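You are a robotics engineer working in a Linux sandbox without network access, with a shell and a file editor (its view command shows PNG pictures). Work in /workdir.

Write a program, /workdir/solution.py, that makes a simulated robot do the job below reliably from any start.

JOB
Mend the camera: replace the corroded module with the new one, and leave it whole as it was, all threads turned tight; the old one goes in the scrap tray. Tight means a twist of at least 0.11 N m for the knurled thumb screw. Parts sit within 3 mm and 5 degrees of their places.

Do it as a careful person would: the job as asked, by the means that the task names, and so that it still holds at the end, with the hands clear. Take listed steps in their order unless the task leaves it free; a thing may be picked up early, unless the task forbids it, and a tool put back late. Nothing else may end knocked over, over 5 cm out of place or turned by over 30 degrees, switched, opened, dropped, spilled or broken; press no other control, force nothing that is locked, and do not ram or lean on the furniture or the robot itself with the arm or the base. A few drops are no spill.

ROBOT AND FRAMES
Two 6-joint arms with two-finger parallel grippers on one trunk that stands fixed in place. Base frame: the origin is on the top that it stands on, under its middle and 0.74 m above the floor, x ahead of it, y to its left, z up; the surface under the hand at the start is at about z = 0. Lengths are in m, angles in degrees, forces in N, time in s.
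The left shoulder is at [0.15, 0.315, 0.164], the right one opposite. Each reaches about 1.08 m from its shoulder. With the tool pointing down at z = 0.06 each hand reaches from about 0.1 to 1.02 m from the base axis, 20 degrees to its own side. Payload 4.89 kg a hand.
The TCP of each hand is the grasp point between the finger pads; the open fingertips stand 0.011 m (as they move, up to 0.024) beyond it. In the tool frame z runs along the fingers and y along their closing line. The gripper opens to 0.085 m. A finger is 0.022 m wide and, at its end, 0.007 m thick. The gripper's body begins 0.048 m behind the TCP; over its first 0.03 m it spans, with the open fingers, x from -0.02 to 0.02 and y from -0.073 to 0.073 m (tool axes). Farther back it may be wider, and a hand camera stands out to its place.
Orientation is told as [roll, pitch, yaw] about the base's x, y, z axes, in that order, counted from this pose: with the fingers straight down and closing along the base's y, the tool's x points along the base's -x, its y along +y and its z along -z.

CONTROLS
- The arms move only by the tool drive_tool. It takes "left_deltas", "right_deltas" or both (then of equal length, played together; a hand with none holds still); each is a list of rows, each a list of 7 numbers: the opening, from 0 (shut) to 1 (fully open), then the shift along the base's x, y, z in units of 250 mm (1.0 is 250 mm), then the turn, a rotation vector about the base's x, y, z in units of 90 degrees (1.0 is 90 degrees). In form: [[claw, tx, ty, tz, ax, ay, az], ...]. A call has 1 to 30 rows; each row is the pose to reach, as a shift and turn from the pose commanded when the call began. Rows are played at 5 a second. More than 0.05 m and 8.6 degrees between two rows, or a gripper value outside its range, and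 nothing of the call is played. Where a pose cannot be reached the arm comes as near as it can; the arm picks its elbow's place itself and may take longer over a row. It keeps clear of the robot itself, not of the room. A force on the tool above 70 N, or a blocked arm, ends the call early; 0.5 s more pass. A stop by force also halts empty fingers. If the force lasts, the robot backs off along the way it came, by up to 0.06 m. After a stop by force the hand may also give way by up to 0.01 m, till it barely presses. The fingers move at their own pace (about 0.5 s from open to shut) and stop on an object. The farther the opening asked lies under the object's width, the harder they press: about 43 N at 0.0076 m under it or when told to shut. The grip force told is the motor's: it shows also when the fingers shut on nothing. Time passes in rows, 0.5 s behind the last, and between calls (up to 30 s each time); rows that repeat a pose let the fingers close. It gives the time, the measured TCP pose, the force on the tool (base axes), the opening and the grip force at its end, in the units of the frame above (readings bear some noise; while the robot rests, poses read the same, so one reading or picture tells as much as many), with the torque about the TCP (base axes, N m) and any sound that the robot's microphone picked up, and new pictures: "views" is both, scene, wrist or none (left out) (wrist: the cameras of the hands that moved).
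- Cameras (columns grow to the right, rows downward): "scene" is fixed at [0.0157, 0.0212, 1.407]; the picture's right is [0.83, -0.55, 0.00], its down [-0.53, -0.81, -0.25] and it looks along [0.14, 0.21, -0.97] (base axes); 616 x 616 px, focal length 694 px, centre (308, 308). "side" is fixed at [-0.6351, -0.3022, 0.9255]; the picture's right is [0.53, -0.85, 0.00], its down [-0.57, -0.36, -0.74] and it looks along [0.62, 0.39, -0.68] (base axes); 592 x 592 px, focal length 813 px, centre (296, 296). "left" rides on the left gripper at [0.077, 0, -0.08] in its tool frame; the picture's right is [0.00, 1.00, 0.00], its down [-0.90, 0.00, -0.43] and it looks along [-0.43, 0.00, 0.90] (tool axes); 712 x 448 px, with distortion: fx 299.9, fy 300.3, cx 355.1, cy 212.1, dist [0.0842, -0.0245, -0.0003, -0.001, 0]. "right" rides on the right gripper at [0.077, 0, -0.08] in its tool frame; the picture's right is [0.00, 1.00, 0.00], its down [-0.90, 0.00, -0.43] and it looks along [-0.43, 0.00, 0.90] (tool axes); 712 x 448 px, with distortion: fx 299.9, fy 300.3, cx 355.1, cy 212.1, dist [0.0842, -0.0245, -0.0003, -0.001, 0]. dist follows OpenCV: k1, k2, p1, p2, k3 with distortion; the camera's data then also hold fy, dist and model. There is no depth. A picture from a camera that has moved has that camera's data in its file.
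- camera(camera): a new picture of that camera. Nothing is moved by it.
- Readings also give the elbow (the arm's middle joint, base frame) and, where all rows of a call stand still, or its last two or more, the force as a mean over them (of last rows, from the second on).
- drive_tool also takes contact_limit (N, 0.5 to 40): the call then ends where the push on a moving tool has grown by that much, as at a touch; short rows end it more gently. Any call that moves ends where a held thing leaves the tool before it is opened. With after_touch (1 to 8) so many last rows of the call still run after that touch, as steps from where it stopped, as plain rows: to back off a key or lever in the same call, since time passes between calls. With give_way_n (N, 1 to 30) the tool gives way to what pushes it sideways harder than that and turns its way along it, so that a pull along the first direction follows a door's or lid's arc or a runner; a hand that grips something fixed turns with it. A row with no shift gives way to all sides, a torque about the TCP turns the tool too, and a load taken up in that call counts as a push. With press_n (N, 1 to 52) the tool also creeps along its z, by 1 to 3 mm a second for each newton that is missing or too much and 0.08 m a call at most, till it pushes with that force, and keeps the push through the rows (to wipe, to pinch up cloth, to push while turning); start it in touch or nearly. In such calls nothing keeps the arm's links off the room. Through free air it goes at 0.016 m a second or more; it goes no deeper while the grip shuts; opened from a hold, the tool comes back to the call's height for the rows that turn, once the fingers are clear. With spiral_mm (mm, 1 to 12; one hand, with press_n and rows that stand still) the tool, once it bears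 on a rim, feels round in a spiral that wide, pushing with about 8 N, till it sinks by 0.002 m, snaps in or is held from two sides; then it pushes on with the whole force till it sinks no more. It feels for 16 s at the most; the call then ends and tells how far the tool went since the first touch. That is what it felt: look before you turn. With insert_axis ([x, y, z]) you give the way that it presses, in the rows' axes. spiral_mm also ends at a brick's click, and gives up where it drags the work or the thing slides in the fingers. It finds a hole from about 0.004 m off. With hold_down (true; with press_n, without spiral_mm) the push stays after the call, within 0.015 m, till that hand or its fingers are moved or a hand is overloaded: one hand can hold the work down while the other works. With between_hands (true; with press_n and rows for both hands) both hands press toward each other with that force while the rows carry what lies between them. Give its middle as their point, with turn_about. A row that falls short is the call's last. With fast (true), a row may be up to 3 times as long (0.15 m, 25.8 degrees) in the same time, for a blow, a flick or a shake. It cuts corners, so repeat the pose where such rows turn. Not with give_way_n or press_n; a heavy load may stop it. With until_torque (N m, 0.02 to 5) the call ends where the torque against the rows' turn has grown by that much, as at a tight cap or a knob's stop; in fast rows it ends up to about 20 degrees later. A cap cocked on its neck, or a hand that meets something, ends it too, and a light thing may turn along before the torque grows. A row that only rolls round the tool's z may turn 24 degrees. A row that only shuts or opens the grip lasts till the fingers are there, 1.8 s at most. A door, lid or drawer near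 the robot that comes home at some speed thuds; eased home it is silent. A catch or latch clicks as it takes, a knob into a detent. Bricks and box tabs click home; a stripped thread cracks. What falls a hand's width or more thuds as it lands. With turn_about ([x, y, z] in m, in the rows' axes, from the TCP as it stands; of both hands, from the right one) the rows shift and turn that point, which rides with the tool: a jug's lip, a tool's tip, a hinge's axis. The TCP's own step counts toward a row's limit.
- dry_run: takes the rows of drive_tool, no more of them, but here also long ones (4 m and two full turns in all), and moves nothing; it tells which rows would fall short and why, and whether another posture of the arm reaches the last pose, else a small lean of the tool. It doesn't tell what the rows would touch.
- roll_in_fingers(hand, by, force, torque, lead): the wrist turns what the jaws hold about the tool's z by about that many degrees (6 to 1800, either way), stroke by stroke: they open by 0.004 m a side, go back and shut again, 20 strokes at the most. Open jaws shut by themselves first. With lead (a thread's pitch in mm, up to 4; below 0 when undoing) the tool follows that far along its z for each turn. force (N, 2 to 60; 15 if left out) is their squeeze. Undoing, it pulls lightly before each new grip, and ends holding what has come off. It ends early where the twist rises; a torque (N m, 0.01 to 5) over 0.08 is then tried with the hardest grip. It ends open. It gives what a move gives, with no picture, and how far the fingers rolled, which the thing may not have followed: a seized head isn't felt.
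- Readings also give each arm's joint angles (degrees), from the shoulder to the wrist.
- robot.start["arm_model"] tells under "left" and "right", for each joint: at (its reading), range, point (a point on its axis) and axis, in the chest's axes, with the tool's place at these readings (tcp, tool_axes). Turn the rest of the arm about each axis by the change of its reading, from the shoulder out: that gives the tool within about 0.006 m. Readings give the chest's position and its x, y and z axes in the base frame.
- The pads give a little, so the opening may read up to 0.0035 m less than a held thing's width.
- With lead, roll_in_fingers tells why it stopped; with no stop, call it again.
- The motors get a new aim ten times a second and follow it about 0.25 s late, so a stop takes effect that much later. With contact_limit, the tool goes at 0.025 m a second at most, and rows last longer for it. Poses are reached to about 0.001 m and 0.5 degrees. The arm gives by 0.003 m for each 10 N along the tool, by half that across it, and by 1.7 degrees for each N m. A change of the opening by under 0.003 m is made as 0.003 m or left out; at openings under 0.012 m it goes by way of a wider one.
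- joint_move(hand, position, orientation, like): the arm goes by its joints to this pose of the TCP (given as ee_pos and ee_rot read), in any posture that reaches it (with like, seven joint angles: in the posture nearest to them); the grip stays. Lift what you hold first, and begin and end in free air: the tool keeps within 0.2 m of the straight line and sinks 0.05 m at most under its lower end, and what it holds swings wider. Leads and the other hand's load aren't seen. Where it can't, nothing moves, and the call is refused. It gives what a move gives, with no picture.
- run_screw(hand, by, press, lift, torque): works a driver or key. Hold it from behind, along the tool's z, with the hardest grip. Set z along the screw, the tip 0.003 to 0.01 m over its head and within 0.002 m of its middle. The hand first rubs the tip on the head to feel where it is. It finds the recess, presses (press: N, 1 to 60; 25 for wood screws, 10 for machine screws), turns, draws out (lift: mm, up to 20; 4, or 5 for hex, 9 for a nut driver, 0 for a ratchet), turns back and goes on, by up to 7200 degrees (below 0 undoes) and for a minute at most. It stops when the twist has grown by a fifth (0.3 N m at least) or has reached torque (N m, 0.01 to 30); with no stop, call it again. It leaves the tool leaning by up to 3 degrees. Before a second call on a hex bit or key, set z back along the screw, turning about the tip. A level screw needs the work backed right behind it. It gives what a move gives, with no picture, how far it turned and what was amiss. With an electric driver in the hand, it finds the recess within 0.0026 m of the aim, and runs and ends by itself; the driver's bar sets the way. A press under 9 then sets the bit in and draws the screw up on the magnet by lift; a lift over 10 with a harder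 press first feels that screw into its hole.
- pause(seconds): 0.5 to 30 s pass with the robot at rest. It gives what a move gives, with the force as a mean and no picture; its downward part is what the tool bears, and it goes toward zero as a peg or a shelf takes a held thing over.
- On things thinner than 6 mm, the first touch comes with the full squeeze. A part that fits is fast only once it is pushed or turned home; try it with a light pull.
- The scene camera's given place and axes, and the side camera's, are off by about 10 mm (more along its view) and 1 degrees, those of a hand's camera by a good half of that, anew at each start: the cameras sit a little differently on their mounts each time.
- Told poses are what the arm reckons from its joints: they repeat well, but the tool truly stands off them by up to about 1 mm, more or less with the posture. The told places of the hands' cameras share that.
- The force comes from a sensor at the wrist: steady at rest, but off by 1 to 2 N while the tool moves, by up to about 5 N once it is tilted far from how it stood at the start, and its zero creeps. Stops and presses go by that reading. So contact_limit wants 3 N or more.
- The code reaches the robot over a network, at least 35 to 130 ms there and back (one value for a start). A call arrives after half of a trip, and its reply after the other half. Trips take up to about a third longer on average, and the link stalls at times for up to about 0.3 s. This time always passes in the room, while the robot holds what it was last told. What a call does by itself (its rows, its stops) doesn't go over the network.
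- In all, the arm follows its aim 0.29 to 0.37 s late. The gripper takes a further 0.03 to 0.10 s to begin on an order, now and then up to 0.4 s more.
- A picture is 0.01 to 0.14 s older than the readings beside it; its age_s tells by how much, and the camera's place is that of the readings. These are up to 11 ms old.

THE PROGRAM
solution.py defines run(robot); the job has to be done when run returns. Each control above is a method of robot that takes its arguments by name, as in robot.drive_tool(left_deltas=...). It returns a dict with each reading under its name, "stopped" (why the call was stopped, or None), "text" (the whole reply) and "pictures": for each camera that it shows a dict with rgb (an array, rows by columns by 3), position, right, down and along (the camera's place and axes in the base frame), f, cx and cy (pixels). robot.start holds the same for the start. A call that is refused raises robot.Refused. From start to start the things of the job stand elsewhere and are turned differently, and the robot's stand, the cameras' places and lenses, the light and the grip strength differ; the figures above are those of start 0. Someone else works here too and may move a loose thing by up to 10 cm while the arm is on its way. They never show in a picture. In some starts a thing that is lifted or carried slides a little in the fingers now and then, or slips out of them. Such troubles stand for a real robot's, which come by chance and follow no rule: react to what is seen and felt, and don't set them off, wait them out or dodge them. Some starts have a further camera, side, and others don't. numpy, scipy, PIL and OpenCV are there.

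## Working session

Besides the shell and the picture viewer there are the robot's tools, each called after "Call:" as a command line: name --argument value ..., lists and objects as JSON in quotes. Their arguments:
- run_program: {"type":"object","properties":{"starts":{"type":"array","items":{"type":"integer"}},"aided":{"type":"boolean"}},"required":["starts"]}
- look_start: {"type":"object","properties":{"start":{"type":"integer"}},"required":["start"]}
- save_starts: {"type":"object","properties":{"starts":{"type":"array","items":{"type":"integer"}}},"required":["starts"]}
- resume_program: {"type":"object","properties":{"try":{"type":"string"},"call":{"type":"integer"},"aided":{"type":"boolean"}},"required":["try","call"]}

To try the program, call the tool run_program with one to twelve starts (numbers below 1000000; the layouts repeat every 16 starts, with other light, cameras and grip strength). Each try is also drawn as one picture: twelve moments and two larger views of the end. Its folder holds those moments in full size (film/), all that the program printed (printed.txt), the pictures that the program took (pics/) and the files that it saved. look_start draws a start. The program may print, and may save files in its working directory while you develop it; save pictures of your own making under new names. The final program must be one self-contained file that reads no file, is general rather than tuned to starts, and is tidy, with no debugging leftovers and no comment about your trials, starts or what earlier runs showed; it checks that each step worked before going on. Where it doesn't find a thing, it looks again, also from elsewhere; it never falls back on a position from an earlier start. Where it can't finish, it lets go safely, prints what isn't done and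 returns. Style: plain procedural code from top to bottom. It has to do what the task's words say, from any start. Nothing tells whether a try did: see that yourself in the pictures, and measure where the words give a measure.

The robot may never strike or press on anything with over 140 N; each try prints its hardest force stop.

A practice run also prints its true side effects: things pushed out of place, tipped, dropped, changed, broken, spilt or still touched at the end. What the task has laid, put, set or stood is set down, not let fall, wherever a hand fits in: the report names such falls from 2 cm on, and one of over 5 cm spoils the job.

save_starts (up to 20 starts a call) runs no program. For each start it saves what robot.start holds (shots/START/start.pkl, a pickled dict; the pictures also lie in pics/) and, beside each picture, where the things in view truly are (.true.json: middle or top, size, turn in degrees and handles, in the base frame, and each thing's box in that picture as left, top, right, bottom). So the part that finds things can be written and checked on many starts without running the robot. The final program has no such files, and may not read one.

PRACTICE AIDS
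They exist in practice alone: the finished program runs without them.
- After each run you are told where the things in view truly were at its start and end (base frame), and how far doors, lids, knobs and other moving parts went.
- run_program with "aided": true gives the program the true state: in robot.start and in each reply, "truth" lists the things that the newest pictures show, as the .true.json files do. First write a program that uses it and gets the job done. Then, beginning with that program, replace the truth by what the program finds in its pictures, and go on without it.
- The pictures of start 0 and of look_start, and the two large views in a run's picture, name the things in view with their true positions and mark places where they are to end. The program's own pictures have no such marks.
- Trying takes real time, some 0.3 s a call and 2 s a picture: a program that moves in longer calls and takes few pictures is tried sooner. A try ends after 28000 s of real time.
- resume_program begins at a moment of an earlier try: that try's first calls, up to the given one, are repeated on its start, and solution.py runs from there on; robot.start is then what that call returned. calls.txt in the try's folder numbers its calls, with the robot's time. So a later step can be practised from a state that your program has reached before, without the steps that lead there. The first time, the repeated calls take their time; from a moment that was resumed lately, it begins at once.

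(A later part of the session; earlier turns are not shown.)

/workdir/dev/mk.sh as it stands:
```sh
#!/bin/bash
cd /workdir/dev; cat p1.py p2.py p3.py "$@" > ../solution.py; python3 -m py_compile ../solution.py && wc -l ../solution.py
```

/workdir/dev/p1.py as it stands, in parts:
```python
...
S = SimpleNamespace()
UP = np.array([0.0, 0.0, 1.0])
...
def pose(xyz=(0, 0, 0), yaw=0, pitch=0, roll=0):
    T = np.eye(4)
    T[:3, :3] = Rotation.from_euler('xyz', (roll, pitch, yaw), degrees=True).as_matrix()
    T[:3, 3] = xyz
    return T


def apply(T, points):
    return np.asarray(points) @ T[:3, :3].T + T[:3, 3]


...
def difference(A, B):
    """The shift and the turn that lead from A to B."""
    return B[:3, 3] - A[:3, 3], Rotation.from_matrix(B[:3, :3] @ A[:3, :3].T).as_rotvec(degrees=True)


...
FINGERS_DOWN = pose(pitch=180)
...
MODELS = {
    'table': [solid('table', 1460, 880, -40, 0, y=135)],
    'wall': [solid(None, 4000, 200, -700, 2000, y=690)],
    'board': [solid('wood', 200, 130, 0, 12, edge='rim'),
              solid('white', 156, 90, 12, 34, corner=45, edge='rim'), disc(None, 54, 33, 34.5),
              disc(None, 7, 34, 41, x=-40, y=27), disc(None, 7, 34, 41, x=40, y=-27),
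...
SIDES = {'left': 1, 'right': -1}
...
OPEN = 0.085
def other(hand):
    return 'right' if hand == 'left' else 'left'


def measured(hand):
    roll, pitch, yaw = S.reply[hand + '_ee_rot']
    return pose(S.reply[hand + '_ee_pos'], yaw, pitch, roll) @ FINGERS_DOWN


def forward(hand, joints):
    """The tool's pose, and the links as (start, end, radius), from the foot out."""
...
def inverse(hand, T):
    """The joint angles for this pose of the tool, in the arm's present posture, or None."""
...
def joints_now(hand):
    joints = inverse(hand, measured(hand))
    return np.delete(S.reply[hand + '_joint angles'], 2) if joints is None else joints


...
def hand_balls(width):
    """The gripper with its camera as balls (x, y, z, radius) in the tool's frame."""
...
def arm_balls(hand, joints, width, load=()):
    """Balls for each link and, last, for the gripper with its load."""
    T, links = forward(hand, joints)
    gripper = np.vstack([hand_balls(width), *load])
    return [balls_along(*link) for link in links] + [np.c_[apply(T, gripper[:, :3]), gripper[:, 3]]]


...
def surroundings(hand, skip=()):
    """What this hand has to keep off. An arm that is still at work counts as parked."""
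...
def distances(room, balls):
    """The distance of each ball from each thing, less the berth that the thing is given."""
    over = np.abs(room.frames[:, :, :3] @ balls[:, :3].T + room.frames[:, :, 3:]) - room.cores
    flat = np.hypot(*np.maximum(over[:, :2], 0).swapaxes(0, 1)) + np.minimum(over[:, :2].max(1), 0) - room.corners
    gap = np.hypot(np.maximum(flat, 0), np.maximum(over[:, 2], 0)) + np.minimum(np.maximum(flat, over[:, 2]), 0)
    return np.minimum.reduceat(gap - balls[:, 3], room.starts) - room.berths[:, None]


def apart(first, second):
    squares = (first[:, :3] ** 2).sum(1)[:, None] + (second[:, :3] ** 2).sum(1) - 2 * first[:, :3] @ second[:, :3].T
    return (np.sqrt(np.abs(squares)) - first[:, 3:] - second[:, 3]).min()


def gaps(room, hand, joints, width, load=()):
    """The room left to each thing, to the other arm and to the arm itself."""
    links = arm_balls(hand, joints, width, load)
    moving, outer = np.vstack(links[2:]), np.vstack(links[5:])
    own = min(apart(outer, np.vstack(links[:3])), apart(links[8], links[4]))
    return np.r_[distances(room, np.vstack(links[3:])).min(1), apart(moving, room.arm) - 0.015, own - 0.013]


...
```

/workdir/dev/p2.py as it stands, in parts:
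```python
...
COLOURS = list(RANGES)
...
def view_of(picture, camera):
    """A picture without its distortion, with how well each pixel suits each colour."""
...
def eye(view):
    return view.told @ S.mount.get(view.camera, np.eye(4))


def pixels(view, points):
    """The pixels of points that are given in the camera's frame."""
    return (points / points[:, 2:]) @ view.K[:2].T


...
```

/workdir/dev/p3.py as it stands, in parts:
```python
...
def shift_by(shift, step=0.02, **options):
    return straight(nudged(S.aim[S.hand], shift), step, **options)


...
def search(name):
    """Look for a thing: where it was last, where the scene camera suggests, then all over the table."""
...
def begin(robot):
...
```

```bash
cd /workdir && cat dev/t4.py && cat > dev/h.py <<'EOF'
"""offline helpers: load a saved picture + state"""
import sys, pickle, glob, time, json
exec(open('/workdir/dev/p1.py').read() + open('/workdir/dev/p2.py').read() + open('/workdir/dev/p3.py').read())
np.set_printoptions(precision=3, suppress=True, linewidth=200)
def load(run, n):
    d = pickle.load(open(glob.glob('/workdir/runs/%s/**/v%03d.pkl' % (run, n), recursive=True)[0], 'rb'))
    for k in list(vars(S)): delattr(S, k)
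    for k, v in d['S'].items(): setattr(S, k, v)
    S.held = SimpleNamespace(**S.held) if S.held else None
    d['view'] = view_of(d['pic'], d['cam'])
    d['T'] = {}
    for t in d['truth'] or []: d['T'].setdefault(t['name'], t)
    return d
PAL = np.array([(60,90,140),(200,150,80),(255,255,255),(40,40,40),(150,150,150),(0,200,0),(255,0,0),(160,80,0),(255,0,255),(0,0,0)], np.uint8)
def outline(view, items, scale=1, box=None):
    im = np.clip(view.rgb, 0, 255).astype(np.uint8)
    x0, y0, x1, y1 = box or (0, 0, im.shape[1], im.shape[0])
    im = cv2.resize(np.ascontiguousarray(im[y0:y1, x0:x1]), None, fx=scale, fy=scale, interpolation=cv2.INTER_CUBIC)
    for solids, T, col in items:
        for s in solids:
            P = apply(inv(eye(view)) @ T, s.points)
            if P[:, 2].min() < 0.01: continue
            h = cv2.convexHull(pixels(view, P).astype(np.float32))[:, 0]
            cv2.polylines(im, [np.round(((h - (x0, y0) + 0.5) * scale - 0.5) * 16).astype(np.int32)], True, col, 1, cv2.LINE_AA, 4)
    return im
def box_round(view, p, r):
    c = pixels(view, apply(inv(eye(view)), np.array([p], float)))[0].astype(int)
    H, W = view.blank.shape
    x0, y0 = int(np.clip(c[0] - r, 0, W - 2 * r)), int(np.clip(c[1] - r, 0, H - 2 * r))
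    return x0, y0, x0 + 2 * r, y0 + 2 * r
def classes(view, box, scale, names=('table', 'metal', 'dark', 'green')):
    x0, y0, x1, y1 = box
    s = {n: view.suits[COLOURS.index(n)][y0:y1, x0:x1].astype(np.float32)[..., None] for n in COLOURS[:-2]}
    im = s['table'] * (0, 0, 160) + s['metal'] * (110, 110, 0) + s['dark'] * (140, 0, 0) + s['green'] * (0, 255, 0) + s['rust'] * (0, 90, 90)
    return cv2.resize(np.clip(im, 0, 255).astype(np.uint8), None, fx=scale, fy=scale, interpolation=cv2.INTER_NEAREST)
def sheet(ims, cols, out='/tmp/o.png'):
    h, w = max(i.shape[0] for i in ims), max(i.shape[1] for i in ims)
    big = np.zeros((h * ((len(ims) + cols - 1) // cols), w * cols, 3), np.uint8)
    for k, i in enumerate(ims): big[k // cols * h:k // cols * h + i.shape[0], k % cols * w:k % cols * w + i.shape[1]] = i
    cv2.imwrite(out, big[..., ::-1])
EOF
cat > /tmp/a.py <<'EOF'
exec(open('/workdir/dev/h.py').read())
ims=[]
for run,n in (('013_start5',8),('013_start5',10),('013_start5',1),('013_start1',1)):
    d=load(run,n); v=d['view']; t=d['T']['new module']
    T=pose(t['centre'],t['yaw'])@pose(pitch=90)
    b=box_round(v,t['centre'],50)
    ims+= [outline(v,[],4,b),outline(v,[(MODELS['new module'],T,(255,255,0))],4,b),classes(v,b,4)]
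sheet(ims,3)
EOF
python3 /tmp/a.py
```

```text
exec(open('p1.py').read()+open('p2.py').read())
import pickle,json,time,sys
from k3 import layout
def init(d):
    S.reply=d; S.random=np.random.default_rng(0); S.mount={}; S.things={'stand':np.eye(4)}
    S.base={'left':np.array([0.06,0.42,0.164]),'right':np.array([0.06,-0.42,0.164])}
def overlay(view,items,back=None):
    im=view.rgb.clip(0,255).astype(np.uint8).copy()
    if back is not None: im[~back.known]//=2; im[back.strange>0.5]=im[back.strange>0.5]//2+np.array([127,0,127],np.uint8)
    for solids,T in items:
        sh,_=paint(view,solids,T); e=(sh!=np.roll(sh,1,0))|(sh!=np.roll(sh,1,1)); im[e]=(255,255,0)
    return im
def sheet(ims,cols,f='/tmp/m.png',scale=1):
    h=max(i.shape[0] for i in ims); w=max(i.shape[1] for i in ims)
    ims=[np.pad(i,((0,h-i.shape[0]),(0,w-i.shape[1]),(0,0))) for i in ims]; ims+=[ims[0]*0]*(-len(ims)%cols)
    cv2.imwrite(f,cv2.resize(np.vstack([np.hstack(ims[i:i+cols]) for i in range(0,len(ims),cols)]),None,fx=scale,fy=scale,interpolation=cv2.INTER_AREA)[:,:,::-1])
WHOLE=MODELS['board']+placed(MODELS['cover'],pose((0,0,0.034)))
if __name__=='__main__':
  for s in range(16):
    d,T=layout(s); init(d); c=np.array(T['dome cover']['centre']); out=[]; t=time.time()
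    for cam in ('scene','side'):
        v=view_of(d['pictures'][cam],cam); b=backdrop(v)
        r=detect(b,WHOLE,[np.eye(4)],range(0,180,30))
        out.append(cam+' '+' '.join(f"{l:.2f}:{norm(P[:2,3]-c[:2])*1000:.0f}/{wrapped(yaw_of(P)-T['dome cover']['yaw'],180):.0f}" for l,P in r))
    print(s,' | '.join(out),round(time.time()-t,1))
```

View /tmp/o.png

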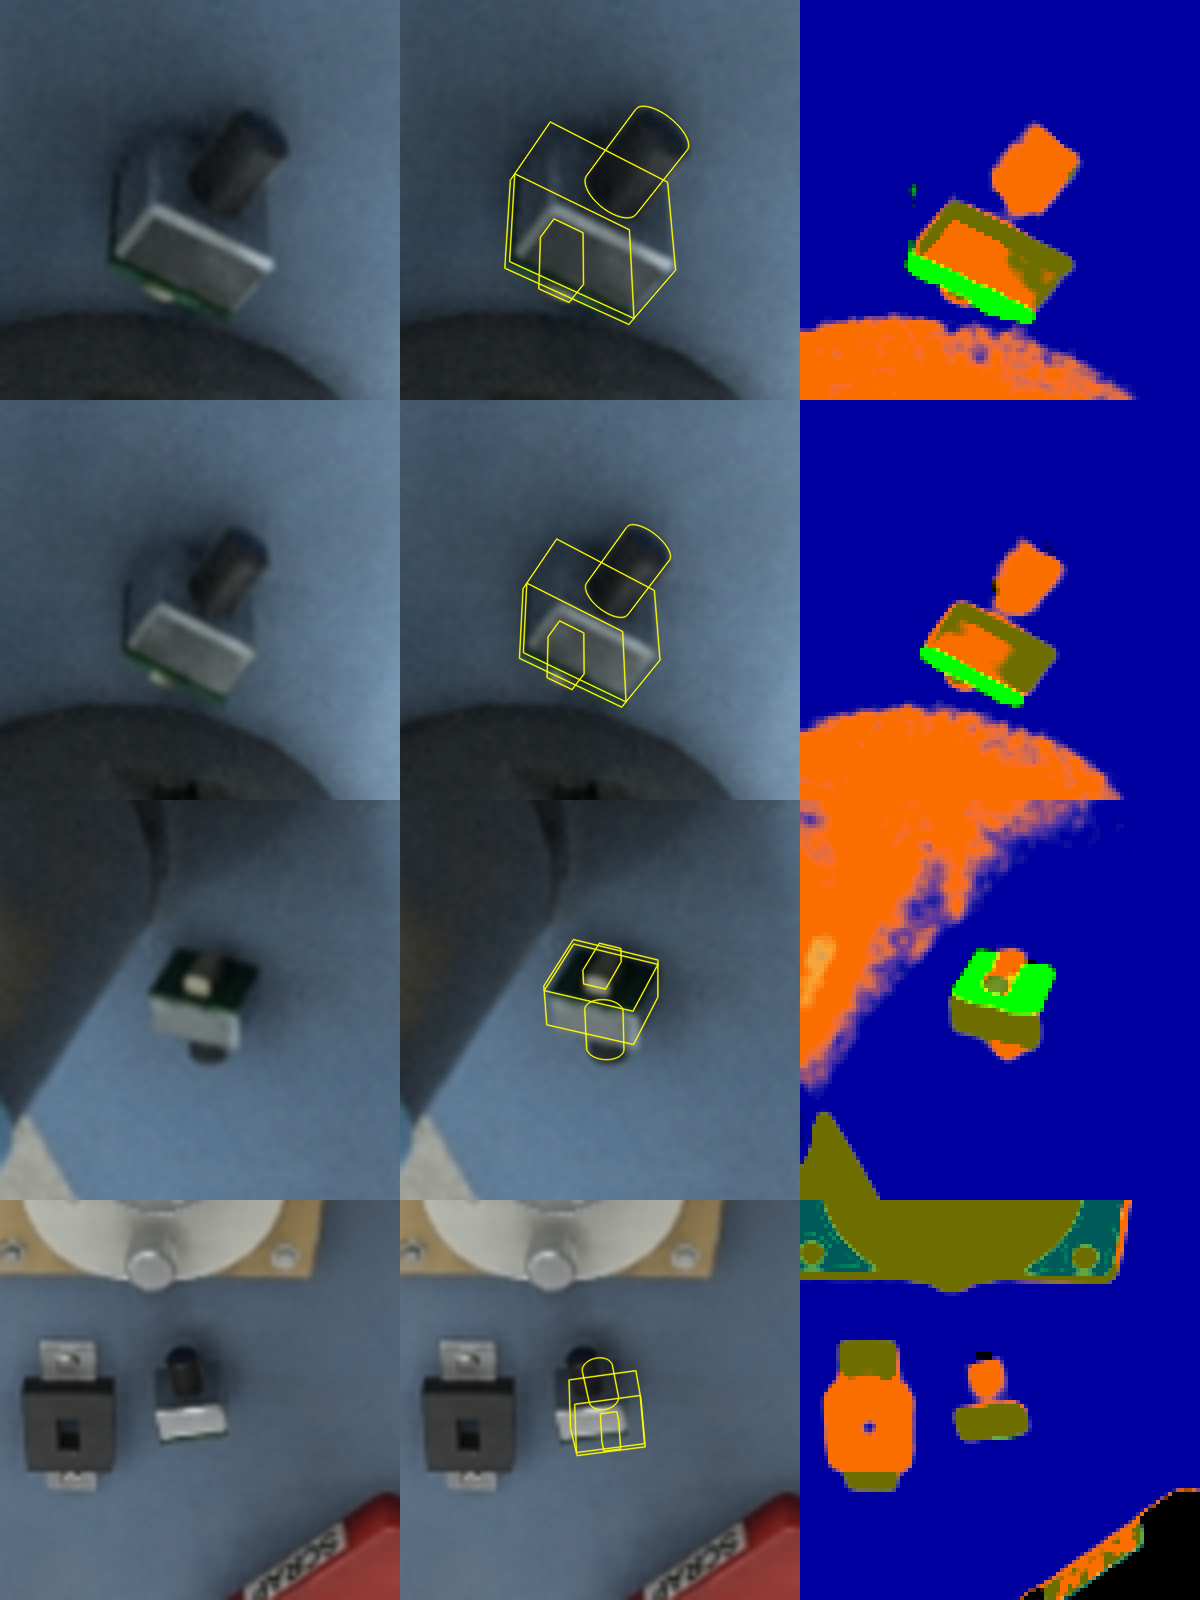

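```bash
cd /workdir && cat > /tmp/a.py <<'EOF'
exec(open('/workdir/dev/h.py').read())
d=load('013_start1',10)
def own(hand,T,w=0.016):
    j=inverse(hand,T); L=arm_balls(hand,j,w)
    return [round(apart(L[8],L[k])*1000) for k in range(5)], [round(apart(np.vstack(L[5:8]),L[k])*1000) for k in range(3)], j.round(0)
for p,ys in (((0.1807,-0.2265,0.0693),(0,8.3,11,20,30.2,40)),((0.2163,-0.2612,0.0695),(-30,-14.4,0,10,20,30,40))):
    for y in ys: print(p,y,own('right',pose(p,y)@FINGERS_DOWN))
D=pickle.load(open('/workdir/dev/dry_lim.pkl','rb')); print(type(D),len(D)); print(D[:3] if isinstance(D,list) else list(D.items())[:3])
EOF
python3 /tmp/a.py; ls dev/l*.py; head -c 1500 dev/l4.py; grep -l dry_run dev/*.py
```

```text
(0.1807, -0.2265, 0.0693) 0 ([100, 27, 37, 417, 125], [63, 56, 46], array([ 22., -37., 156., 119.,  90.,  22.]))
(0.1807, -0.2265, 0.0693) 8.3 ([104, 22, 31, 414, 125], [63, 56, 46], array([ 22., -37., 156., 119.,  90.,  14.]))
(0.1807, -0.2265, 0.0693) 11 ([100, 21, 30, 413, 125], [63, 56, 46], array([ 22., -37., 156., 119.,  90.,  11.]))
(0.1807, -0.2265, 0.0693) 20 ([89, 20, 28, 412, 125], [63, 56, 46], array([ 22., -37., 156., 119.,  90.,   2.]))
(0.1807, -0.2265, 0.0693) 30.2 ([77, 20, 30, 412, 125], [63, 56, 46], array([ 22., -37., 156., 119.,  90.,  -8.]))
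(0.1807, -0.2265, 0.0693) 40 ([69, 24, 36, 415, 119], [63, 56, 46], array([ 22., -37., 156., 119.,  90., -18.]))
(0.2163, -0.2612, 0.0695) -30 ([88, 37, 49, 424, 125], [60, 54, 44], array([  8., -39., 157., 118.,  90.,  38.]))
(0.2163, -0.2612, 0.0695) -14.4 ([94, 21, 31, 414, 125], [60, 54, 44], array([  8., -39., 157., 118.,  90.,  23.]))
(0.2163, -0.2612, 0.0695) 0 ([93, 14, 22, 410, 125], [60, 54, 44], array([  8., -39., 157., 118.,  90.,   8.]))
(0.2163, -0.2612, 0.0695) 10 ([81, 14, 21, 409, 125], [60, 54, 44], array([  8., -39., 157., 118.,  90.,  -2.]))
(0.2163, -0.2612, 0.0695) 20 ([70, 15, 25, 410, 124], [60, 54, 44], array([  8., -39., 157., 118.,  90., -12.]))
(0.2163, -0.2612, 0.0695) 30 ([63, 20, 33, 414, 116], [60, 54, 44], array([  8., -39., 157., 118.,  90., -22.]))
(0.2163, -0.2612, 0.0695) 40 ([58, 25, 43, 418, 110], [60, 54, 44], array([  8., -39., 157., 118.,  90., -32.]))
<class 'tuple'> 2
dev/l1.py
dev/l2.py
dev/l3.py
dev/l4.py
dev/lib0.py
import cv2,numpy as np
def crop(f,u,v,r=75):
    im=cv2.imread(f); im=cv2.copyMakeBorder(im,200,200,200,200,0)[v+200-r:v+200+r,u+200-r:u+200+r]; return cv2.resize(im,(400,400),interpolation=cv2.INTER_CUBIC)
a='../runs/010_start1/'; b='../runs/011_start1/'
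t=[crop(a+'n1.png',352,285),crop(a+'n3.png',352,275),crop(a+'n5.png',352,172,50),crop(a+'n0.png',615,365),
   crop(b+'ring_a.png',352,190,50),crop(b+'ring_h.png',352,290),crop(b+'ring_d.png',352,205),crop(b+'shr_a.png',352,190,60),
   crop(b+'shr_h.png',352,290,110),crop(b+'shr_d.png',352,200),crop(b+'ring_c.png',352,270,110),crop(b+'cov_c.png',352,270,220-20)]
cv2.imwrite('/tmp/m.png',np.vstack([np.hstack(t[i:i+4]) for i in (0,4,8)]))
dev/e1.py
dev/e7.pyTraceback (most recent call last):
  File "/tmp/a.py", line 8, in <module>
    D=pickle.load(open('/workdir/dev/dry_lim.pkl','rb')); print(type(D),len(D)); print(D[:3] if isinstance(D,list) else list(D.items())[:3])
                                                                                                                             ^^^^^^^
AttributeError: 'tuple' object has no attribute 'items'
```

```bash
cd /workdir && cat dev/e7.py | head -60; ls runs; grep -h -m3 -i "short" runs/00[789]*/printed.txt | cut -c1-500 | head
```

```text
def campose(pos,yaw,lean):
    R=down(yaw,lean); return np.array(pos)-R@[0.077,0,-0.08],R
def run(robot):
    S.last=robot.start
    move(robot,'right',[0.55,-0.25,0.25],down(0),0.085)
    move(robot,'left',*campose([0.55,0.05,0.33],-90,64.6),0.085); snap(robot,'left','g0')
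    move(robot,'right',[0.55,-0.25,0.25],down(90),0.085); snap(robot,'left','g1')
    grip(robot,'right',0.026); snap(robot,'left','g2')
    move(robot,'right',[0.55,-0.5,0.3],down(0),0.085)
    move(robot,'left',*campose([0.4,0.05,0.25],-135,40),0.085)
    move(robot,'left',*campose([0.33,0.0,0.16],-179.9,55),0.085); snap(robot,'left','g3')
    move(robot,'left',*campose([0.25,0.15,0.2],-150,45),0.085); snap(robot,'left','g4')
    move(robot,'left',[0.3,-0.05,0.25],down(-90),0.026)
    jmove(robot,'right',[-165,-10,0,60,50,90,-100])
    out=[]
    rng=np.random.default_rng(0)
    for i in range(330):
        c=np.array([[0,0],[0.06,-0.42]][i%3==2]); a=np.radians(rng.uniform(-125,110) if i%3!=2 else rng.uniform(-50,110)); z=rng.choice([0.03,0.05,0.07,0.1,0.15]); yaw=rng.uniform(-200,100); w=rng.choice([0.026,0.06])
        u=np.array([np.cos(a),np.sin(a)])
        p0,R0=pose('left')
        pts=[np.r_[c+0.24*u+[0.1,0],0.2],np.r_[c+0.22*u,z]]+[np.r_[c+r*u,z] for r in np.arange(0.2,0.02,-0.01)]
        rows=[[w/0.085,*map(float,(p-p0)/0.25),0,0,float(yaw+90)/90] for p in pts]
        try: t=robot.dry_run(left_deltas=rows)['text']
        except robot.Refused as e: t='refused '+str(e)
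        out.append((pts,yaw,w,t))
        if i<12: print(np.round(pts[1],2),round(yaw),w,t)
    pickle.dump((out,{k:v for k,v in S.last.items() if k!='pictures'}),open('dry.pkl','wb'))
002_start1
003_start1
004_start1
005_start1
006_start1
007_start0
007_start15
007_start2
007_start8
008_start15
009_start1
010_start1
011_start1
012_start1
013_start1
013_start5
[0.2  0.09 0.07] -188 0.026 left hand would fall short: row 16, 17, 18, 19, 20 (row 16: the arm would meet the robot's body; short by 0.004 m and 0.0 degrees; no clear posture reaches the last pose from here)
[-0.11 -0.19  0.03] 74 0.06 left hand would fall short: row 4, 5, 6, 7, 8, 9, 10, 11, 12, 13, 14, 15, 16, 17, 18, 19, 20 (row 4: the arm would meet the robot's body; short by 0.004 m and 0.0 degrees; no clear posture reaches the last pose from here)
[ 0.21 -0.26  0.15] -37 0.06 left hand would fall short: row 11, 12, 13, 14, 15, 16, 17, 18, 19, 20 (row 11: the arm would meet the other arm; short by 0.009 m and 0.0 degrees; no clear posture reaches the last pose from here)
    | left hand out of reach, approached as far as the arm can: row 5 (row 5: the arm would meet the other arm; short by 0.003 m and 0.0 degrees)
    | left hand out of reach, approached as far as the arm can: row 2 (row 2: the arm would meet the other arm; short by 0.039 m and 0.0 degrees)
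```

```bash
cd /workdir && cat > dev/x1.py <<'EOF'

import pickle
def run(robot):
    begin(robot)
    rng = np.random.default_rng(1); out = []
    S.things = {'stand': np.eye(4), 'table': pose((0.3, 0, 0))}
    for hand in SIDES:
        S.hand = hand; shift_by(max(0.44 - S.aim[hand][2, 3], 0) * UP, 0.035); S.parked[hand] = joints_now(hand)
    for hand in SIDES:
        S.hand = hand; room = surroundings(hand); j0 = joints_now(hand); n = 0
        while n < 260:
            kind = n % 4
            c = [S.base[hand], S.base[hand], np.zeros(3), measured(other(hand))[:3, 3]][kind]
            a = rng.uniform(-np.pi, np.pi); r = rng.uniform(0.08, 0.3)
            p = np.array([c[0] + r * np.cos(a), c[1] + r * np.sin(a), rng.uniform(0.02, 0.2) if kind < 3 else rng.uniform(0.05, 0.5)])
            w = rng.choice([0.02, 0.04, 0.075])
            T = pose(p, rng.uniform(-180, 180), rng.choice([0, 0, 20, -20, 45, -45])) @ FINGERS_DOWN
            j1 = inverse(hand, T)
            if j1 is None or p[0] < -0.15: continue
            g = gaps(room, hand, j1, w)
            if g[1] < 0 or min(g[0], g[2], g[3]) > -0.005: continue
            way = np.linspace(j0, j1, 200)
            G = np.array([gaps(room, hand, j, w)[[0, 2, 3]].min() for j in way[::4]])
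            k0 = 4 * np.argmax(G < 0.035); k1 = min(4 * np.argmax(G < -0.005) + 3, 199) if (G < -0.005).any() else 199
            if k0 < 8: continue
            js = np.vstack([np.linspace(j0, way[k0 - 4], 10)[1:], np.linspace(way[k0 - 4], way[k1], 22)[1:]])
            if np.abs(j1 - j0).max() > 150: continue
            rows = []
            for j in js:
                s, t = difference(S.aim[hand], forward(hand, j)[0]); rows.append([float(x) for x in (w / OPEN, *s / 0.25, *t / 90)])
            try: text = robot.dry_run(**{hand + '_deltas': rows})['text']
            except robot.Refused as e: text = 'refused ' + str(e)
            out.append((hand, js, w, text)); n += 1
    pickle.dump((out, {k: v for k, v in S.reply.items() if k != 'pictures'}, S.base), open('dry2.pkl', 'wb'))
EOF
dev/mk.sh x1.py
```

```text
1398 ../solution.py
```

Call:
run_program --starts '[5]'

```text
start 5: the program ran to its end; ended at 67 s after 522 calls; force stops 0; side effects: none; picture: runs/014_start5/film.png
truly, at the start (base frame, m): infrared lamp ring middle [0.26, -0.305, 0.053], turned -45.0 degrees; lens shroud middle [0.26, -0.305, 0.046], turned -45.0 degrees; dome cover middle [0.26, -0.305, 0.062], turned -45.0 degrees; new module middle [0.151, -0.5, 0.015], turned -62.0 degrees; knurled thumb screw middle [0.216, -0.262, 0.043], turned -45.0 degrees; knurled thumb screw middle [0.304, -0.349, 0.043], turned -45.0 degrees; corroded module middle [0.26, -0.305, 0.045], turned -45.0 degrees; scrap top [0.506, -0.405, 0.004], turned -111.0 degrees; leaflet middle [0.468, -0.042, 0.133], turned -44.0 degrees; scrap tray middle [0.506, -0.405, 0.013], turned -111.0 degrees
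truly, at the end (base frame, m): infrared lamp ring middle [0.26, -0.305, 0.053], turned -45.0 degrees; lens shroud middle [0.26, -0.305, 0.046], turned -45.0 degrees; dome cover middle [0.26, -0.305, 0.062], turned -45.0 degrees; new module middle [0.151, -0.5, 0.015], turned -62.0 degrees; knurled thumb screw middle [0.216, -0.262, 0.043], turned -45.0 degrees; knurled thumb screw middle [0.304, -0.349, 0.043], turned -45.0 degrees; corroded module middle [0.26, -0.305, 0.045], turned -45.0 degrees; scrap top [0.506, -0.405, 0.004], turned -111.0 degrees; leaflet middle [0.468, -0.042, 0.133], turned -44.0 degrees
```

```bash
cd /workdir && cat > /tmp/a.py <<'EOF'
exec(open('/workdir/dev/h.py').read())
import re, collections
out, S.reply, S.base = pickle.load(open(glob.glob('/workdir/runs/014_start5/**/dry2.pkl',recursive=True)[0],'rb'))
S.things = {'stand': np.eye(4), 'table': pose((0.3, 0, 0))}
print(collections.Counter(re.sub(r'[\d.]+','#',(re.search(r'\(row \d+: ([^;]*)',t) or [0,t[:60]])[1]) for _,_,_,t in out))
def detail(hand,j,w):
    L=arm_balls(hand,j,w); O=arm_balls(other(hand),joints_now(other(hand)),OPEN); D={}
    nf=len(hand_balls(w))
    parts={'fore':L[4],'wrist':np.vstack(L[5:8]),'fing':L[8][:52],'body':L[8][52:-2],'cam':L[8][-2:],'upper':np.vstack(L[2:4])}
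    for a,A in parts.items():
        if a not in('fore','upper'):
            for k in range(3): D[a,'own%d'%k]=apart(A,L[k])
        D[a,'other']=apart(A,np.vstack(O))
        for k,s in enumerate(MODELS['stand']):
            MODELS['tmp']=[s]; th=S.things; S.things={'tmp':np.eye(4)}; S.hand=hand
            if a!='upper': D[a,'stand%d'%min(k,3)]=min(D.get((a,'stand3'),9) if k==4 else 9,distances(surroundings(hand),A).min())
            S.things=th
    return D
res=collections.defaultdict(list)
for hand,js,w,t in out:
    m=re.search(r'\(row (\d+): ([^;]*); short by ([\d.]+) m',t)
    if m and 'meet' in m[2]:
        k=int(m[1])-1
        a,b=detail(hand,js[k],w),detail(hand,js[max(k-1,0)],w)
        key=min(a,key=a.get); res[key].append((round(a[key]*1000),round(b[key]*1000),k))
    elif not m and 'refused' not in t:
        a=detail(hand,js[-1],w); key=min(a,key=a.get); res['free',*key].append(round(a[key]*1000))
for k in sorted(res): print(k,len(res[k]),sorted(res[k],reverse=True)[:9], '...', sorted(res[k])[:2])
EOF
python3 /tmp/a.py
```

```text
Counter({"the arm would meet the robot's body": 261, 'every row is in reach': 132, 'the arm would meet the other arm': 114, 'joint # at its end (# is at the shoulder)': 13})
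('body', 'other') 4 [(23, 27, 20), (20, 22, 21), (16, 21, 25), (4, 7, 29)] ... [(4, 7, 29), (16, 21, 25)]
('body', 'own1') 2 [(9, 24, 28), (6, 24, 29)] ... [(6, 24, 29), (9, 24, 28)]
('cam', 'other') 17 [(29, 36, 25), (28, 30, 19), (18, 21, 22), (18, 20, 22), (15, 18, 23), (13, 16, 23), (13, 16, 23), (11, 13, 25), (10, 13, 26)] ... [(-5, -2, 29), (2, 5, 25)]
('cam', 'own1') 29 [(43, 46, 23), (36, 43, 25), (17, 21, 27), (14, 16, 25), (14, 16, 23), (12, 15, 25), (12, 14, 24), (12, 14, 23), (11, 15, 28)] ... [(-3, -1, 29), (-1, 16, 29)]
('cam', 'stand2') 2 [(-10, -5, 24), (-10, -6, 27)] ... [(-10, -6, 27), (-10, -5, 24)]
('fing', 'other') 34 [(27, 30, 19), (27, 30, 19), (27, 30, 18), (27, 29, 18), (23, 27, 25), (23, 26, 18), (22, 24, 20), (21, 23, 22), (20, 23, 21)] ... [(-5, -2, 28), (-4, -1, 27)]
('fing', 'own0') 4 [(44, 46, 10), (37, 40, 14), (34, 37, 16), (25, 30, 23)] ... [(25, 30, 23), (34, 37, 16)]
('fing', 'own1') 189 [(83, 87, 26), (82, 86, 29), (63, 66, 28), (57, 60, 22), (53, 103, 8), (50, 100, 8), (50, 92, 8), (46, 48, 11), (45, 48, 10)] ... [(1, 4, 25), (2, 10, 29)]
('fing', 'stand1') 2 [(1, 8, 27), (-9, -4, 29)] ... [(-9, -4, 29), (1, 8, 27)]
('fing', 'stand2') 14 [(34, 49, 25), (9, 14, 20), (6, 10, 19), (6, 8, 21), (4, 24, 28), (2, 18, 28), (2, 7, 24), (0, 4, 23), (0, 3, 21)] ... [(-9, -4, 27), (-5, -3, 28)]
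('fing', 'stand3') 2 [(30, 33, 14), (12, 14, 22)] ... [(12, 14, 22), (30, 33, 14)]
('fore', 'other') 1 [(4, 9, 29)] ... [(4, 9, 29)]
('fore', 'stand2') 6 [(42, 46, 28), (41, 45, 27), (39, 43, 24), (38, 42, 21), (30, 27, 23), (26, 26, 21)] ... [(26, 26, 21), (30, 27, 23)]
('free', 'body', 'other') 11 [7, 4, 4, 3, 2, 1, 0, -1, -2] ... [-8, -7]
('free', 'cam', 'other') 13 [8, 7, 3, 2, 2, 1, -1, -4, -7] ... [-12, -10]
('free', 'cam', 'own1') 2 [55, 7] ... [7, 55]
('free', 'cam', 'stand1') 1 [-5] ... [-5]
('free', 'fing', 'other') 24 [7, 6, 6, 6, 5, 4, 4, 3, 2] ... [-6, -5]
('free', 'fing', 'own1') 6 [101, 84, 76, 73, 40, 7] ... [7, 40]
('free', 'fing', 'stand1') 2 [-4, -8] ... [-8, -4]
('free', 'fing', 'stand2') 2 [-3, -7] ... [-7, -3]
('free', 'fore', 'other') 1 [0] ... [0]
('free', 'fore', 'stand2') 1 [101] ... [101]
('free', 'wrist', 'other') 68 [7, 6, 6, 5, 5, 5, 4, 4, 3] ... [-15, -14]
('free', 'wrist', 'stand2') 1 [-7] ... [-7]
('upper', 'other') 2 [(40, 40, 18), (39, 39, 17)] ... [(39, 39, 17), (40, 40, 18)]
('wrist', 'other') 59 [(41, 44, 14), (41, 44, 12), (36, 39, 16), (36, 38, 16), (36, 38, 14), (35, 38, 21), (35, 38, 15), (32, 35, 17), (32, 32, 20)] ... [(-20, -16, 28), (-17, -13, 28)]
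('wrist', 'stand2') 8 [(2, 5, 24), (-4, -2, 28), (-7, -1, 29), (-8, -2, 28), (-9, -6, 27), (-11, -4, 29), (-12, -5, 29), (-12, -6, 29)] ... [(-12, -6, 29), (-12, -5, 29)]
```

```bash
cd /workdir && cat > /tmp/b.py <<'EOF'
exec(open('/tmp/a.py').read().split('res=collections')[0].replace("if a!='upper': ",""))
F=[];B=[]
for hand,js,w,t in out:
    m=re.search(r'\(row (\d+): ([^;]*); short by ([\d.]+) m',t)
    if m and 'meet' in m[2]:
        k=int(m[1])-1
        B.append((detail(hand,js[k],w),hand,js[k],w,m[2][19:],k,float(m[3])))
        if k>0: F.append(detail(hand,js[k-1],w))
    elif not m: F.append(detail(hand,js[-1],w))
pickle.dump((F,B),open('/tmp/FB.pkl','wb'))
lo={k:np.sort([f[k] for f in F])[:3] for k in F[0]}
for k,v in lo.items():
    if v[0]<0.05: print(k,(v*1000).round())
n=0
for b in B:
    ex={k:b[0][k]-lo[k][0] for k in lo if lo[k][0]<0.06}
    k=min(ex,key=ex.get)
    if ex[k]>0.012 and n<45: n+=1; print(b[1],b[2].round(),b[3],b[4],b[5],b[6],forward(b[1],b[2])[0][:3,3],[(k,round(b[0][k]*1000)) for k in sorted(b[0],key=b[0].get)[:3]])
EOF
python3 /tmp/b.py | cut -c1-230
```

```text
Counter({"the arm would meet the robot's body": 261, 'every row is in reach': 132, 'the arm would meet the other arm': 114, 'joint # at its end (# is at the shoulder)': 13})
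('fore', 'other') [-0.  9. 50.]
('fore', 'stand2') [26. 27. 39.]
('wrist', 'own1') [46. 53. 55.]
('wrist', 'own2') [39. 51. 58.]
('wrist', 'other') [-16. -15. -14.]
('wrist', 'stand2') [-7. -6. -6.]
('fing', 'own0') [23. 24. 25.]
('fing', 'own1') [4. 6. 7.]
('fing', 'own2') [10. 13. 16.]
('fing', 'other') [-7. -6. -5.]
('fing', 'stand0') [12. 25. 27.]
('fing', 'stand1') [-8. -4. -4.]
('fing', 'stand2') [-7. -4. -3.]
('fing', 'stand3') [14. 22. 30.]
('body', 'own1') [24. 24. 31.]
('body', 'own2') [33. 34. 40.]
('body', 'other') [-8. -7. -5.]
('body', 'stand1') [13. 21. 27.]
('body', 'stand2') [ 6. 17. 18.]
('cam', 'own0') [23. 30. 31.]
('cam', 'own1') [-1.  2.  4.]
('cam', 'own2') [18. 20. 20.]
('cam', 'other') [-12. -10. -10.]
('cam', 'stand0') [ 43.  83. 103.]
('cam', 'stand1') [-5. 33. 47.]
('cam', 'stand2') [-6. -5. 11.]
('upper', 'other') [39. 40. 47.]
('upper', 'stand2') [-7. -6. -5.]
('upper', 'stand3') [35. 35. 35.]
```

```bash
cd /workdir && cat > /tmp/b.py <<'EOF'
exec(open('/tmp/a.py').read().split('res=collections')[0].replace("if a!='upper': ",""))
F=[];B=[]
for hand,js,w,t in out:
    w=OPEN
    m=re.search(r'\(row (\d+): ([^;]*); short by ([\d.]+) m',t)
    if m and 'meet' in m[2]:
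        k=int(m[1])-1
        B.append((detail(hand,js[k],w),hand,js[k],w,m[2][19:],k,float(m[3])))
        if k>0: F.append(detail(hand,js[k-1],w))
    elif not m: F.append(detail(hand,js[-1],w))
pickle.dump((F,B),open('/tmp/FB.pkl','wb'))
lo={k:np.sort([f[k] for f in F])[:3] for k in F[0]}
res=collections.defaultdict(list)
for b in B:
    ex={k:b[0][k]-lo[k][0] for k in lo if lo[k][0]<0.06 and k!=('upper','stand3') and (k[1]=='other')==('other' in b[4])}
    k=min(ex,key=ex.get); res[k].append(round(b[0][k]*1000))
for k in sorted(res): print(k,'free min',(lo[k]*1000).round(),'n',len(res[k]),'blocked max',sorted(res[k],reverse=True)[:10],'median',np.median(res[k]))
EOF
python3 /tmp/b.py | cut -c1-230
```

```text
Counter({"the arm would meet the robot's body": 261, 'every row is in reach': 132, 'the arm would meet the other arm': 114, 'joint # at its end (# is at the shoulder)': 13})
('body', 'other') free min [-8. -7. -5.] n 4 blocked max [23, 20, 16, 4] median 18.0
('body', 'own0') free min [50. 53. 54.] n 1 blocked max [41] median 41.0
('body', 'own1') free min [24. 24. 31.] n 1 blocked max [9] median 9.0
('body', 'own2') free min [33. 34. 40.] n 1 blocked max [15] median 15.0
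('body', 'stand0') free min [59. 61. 64.] n 1 blocked max [51] median 51.0
('body', 'stand2') free min [ 6. 17. 18.] n 1 blocked max [4] median 4.0
('body', 'stand3') free min [57. 65. 69.] n 2 blocked max [65, 55] median 60.0
('cam', 'other') free min [-12. -10. -10.] n 16 blocked max [28, 18, 18, 15, 14, 13, 10, 8, 6, 5] median 7.0
('cam', 'own1') free min [-1.  2.  4.] n 3 blocked max [2, 0, -3] median 0.0
('cam', 'own2') free min [18. 20. 20.] n 21 blocked max [27, 25, 23, 23, 23, 22, 22, 22, 22, 21] median 19.0
('cam', 'stand2') free min [-6. -5. 11.] n 2 blocked max [-10, -10] median -10.0
('fing', 'other') free min [-10. -10.  -9.] n 38 blocked max [26, 25, 24, 22, 21, 21, 21, 19, 19, 16] median 12.0
('fing', 'own0') free min [21. 21. 22.] n 15 blocked max [32, 31, 28, 28, 27, 25, 25, 25, 24, 23] median 25.0
('fing', 'own1') free min [3. 7. 8.] n 9 blocked max [16, 13, 11, 11, 10, 5, 5, 4, 1] median 10.0
('fing', 'own2') free min [24. 26. 26.] n 163 blocked max [64, 51, 50, 41, 37, 37, 36, 36, 35, 35] median 30.0
('fing', 'stand0') free min [ 3.  8. 10.] n 1 blocked max [-4] median -4.0
('fing', 'stand2') free min [-9. -6. -5.] n 14 blocked max [31, -1, -1, -2, -3, -4, -4, -4, -5, -6] median -4.0
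('fing', 'stand3') free min [ 9. 15. 24.] n 1 blocked max [4] median 4.0
('fore', 'other') free min [-0.  9. 50.] n 2 blocked max [44, 4] median 24.0
('fore', 'stand2') free min [26. 27. 39.] n 5 blocked max [60, 39, 38, 30, 26] median 38.0
('upper', 'stand2') free min [-7. -6. -5.] n 12 blocked max [7, 7, 4, 4, 4, 2, 2, 1, -1, -2] median 2.0
('wrist', 'other') free min [-16. -15. -14.] n 54 blocked max [41, 41, 36, 36, 36, 35, 32, 32, 29, 25] median -2.5
('wrist', 'own0') free min [52. 66. 73.] n 1 blocked max [48] median 48.0
('wrist', 'stand2') free min [-7. -6. -6.] n 7 blocked max [2, -4, -7, -8, -9, -12, -12] median -8.0
```

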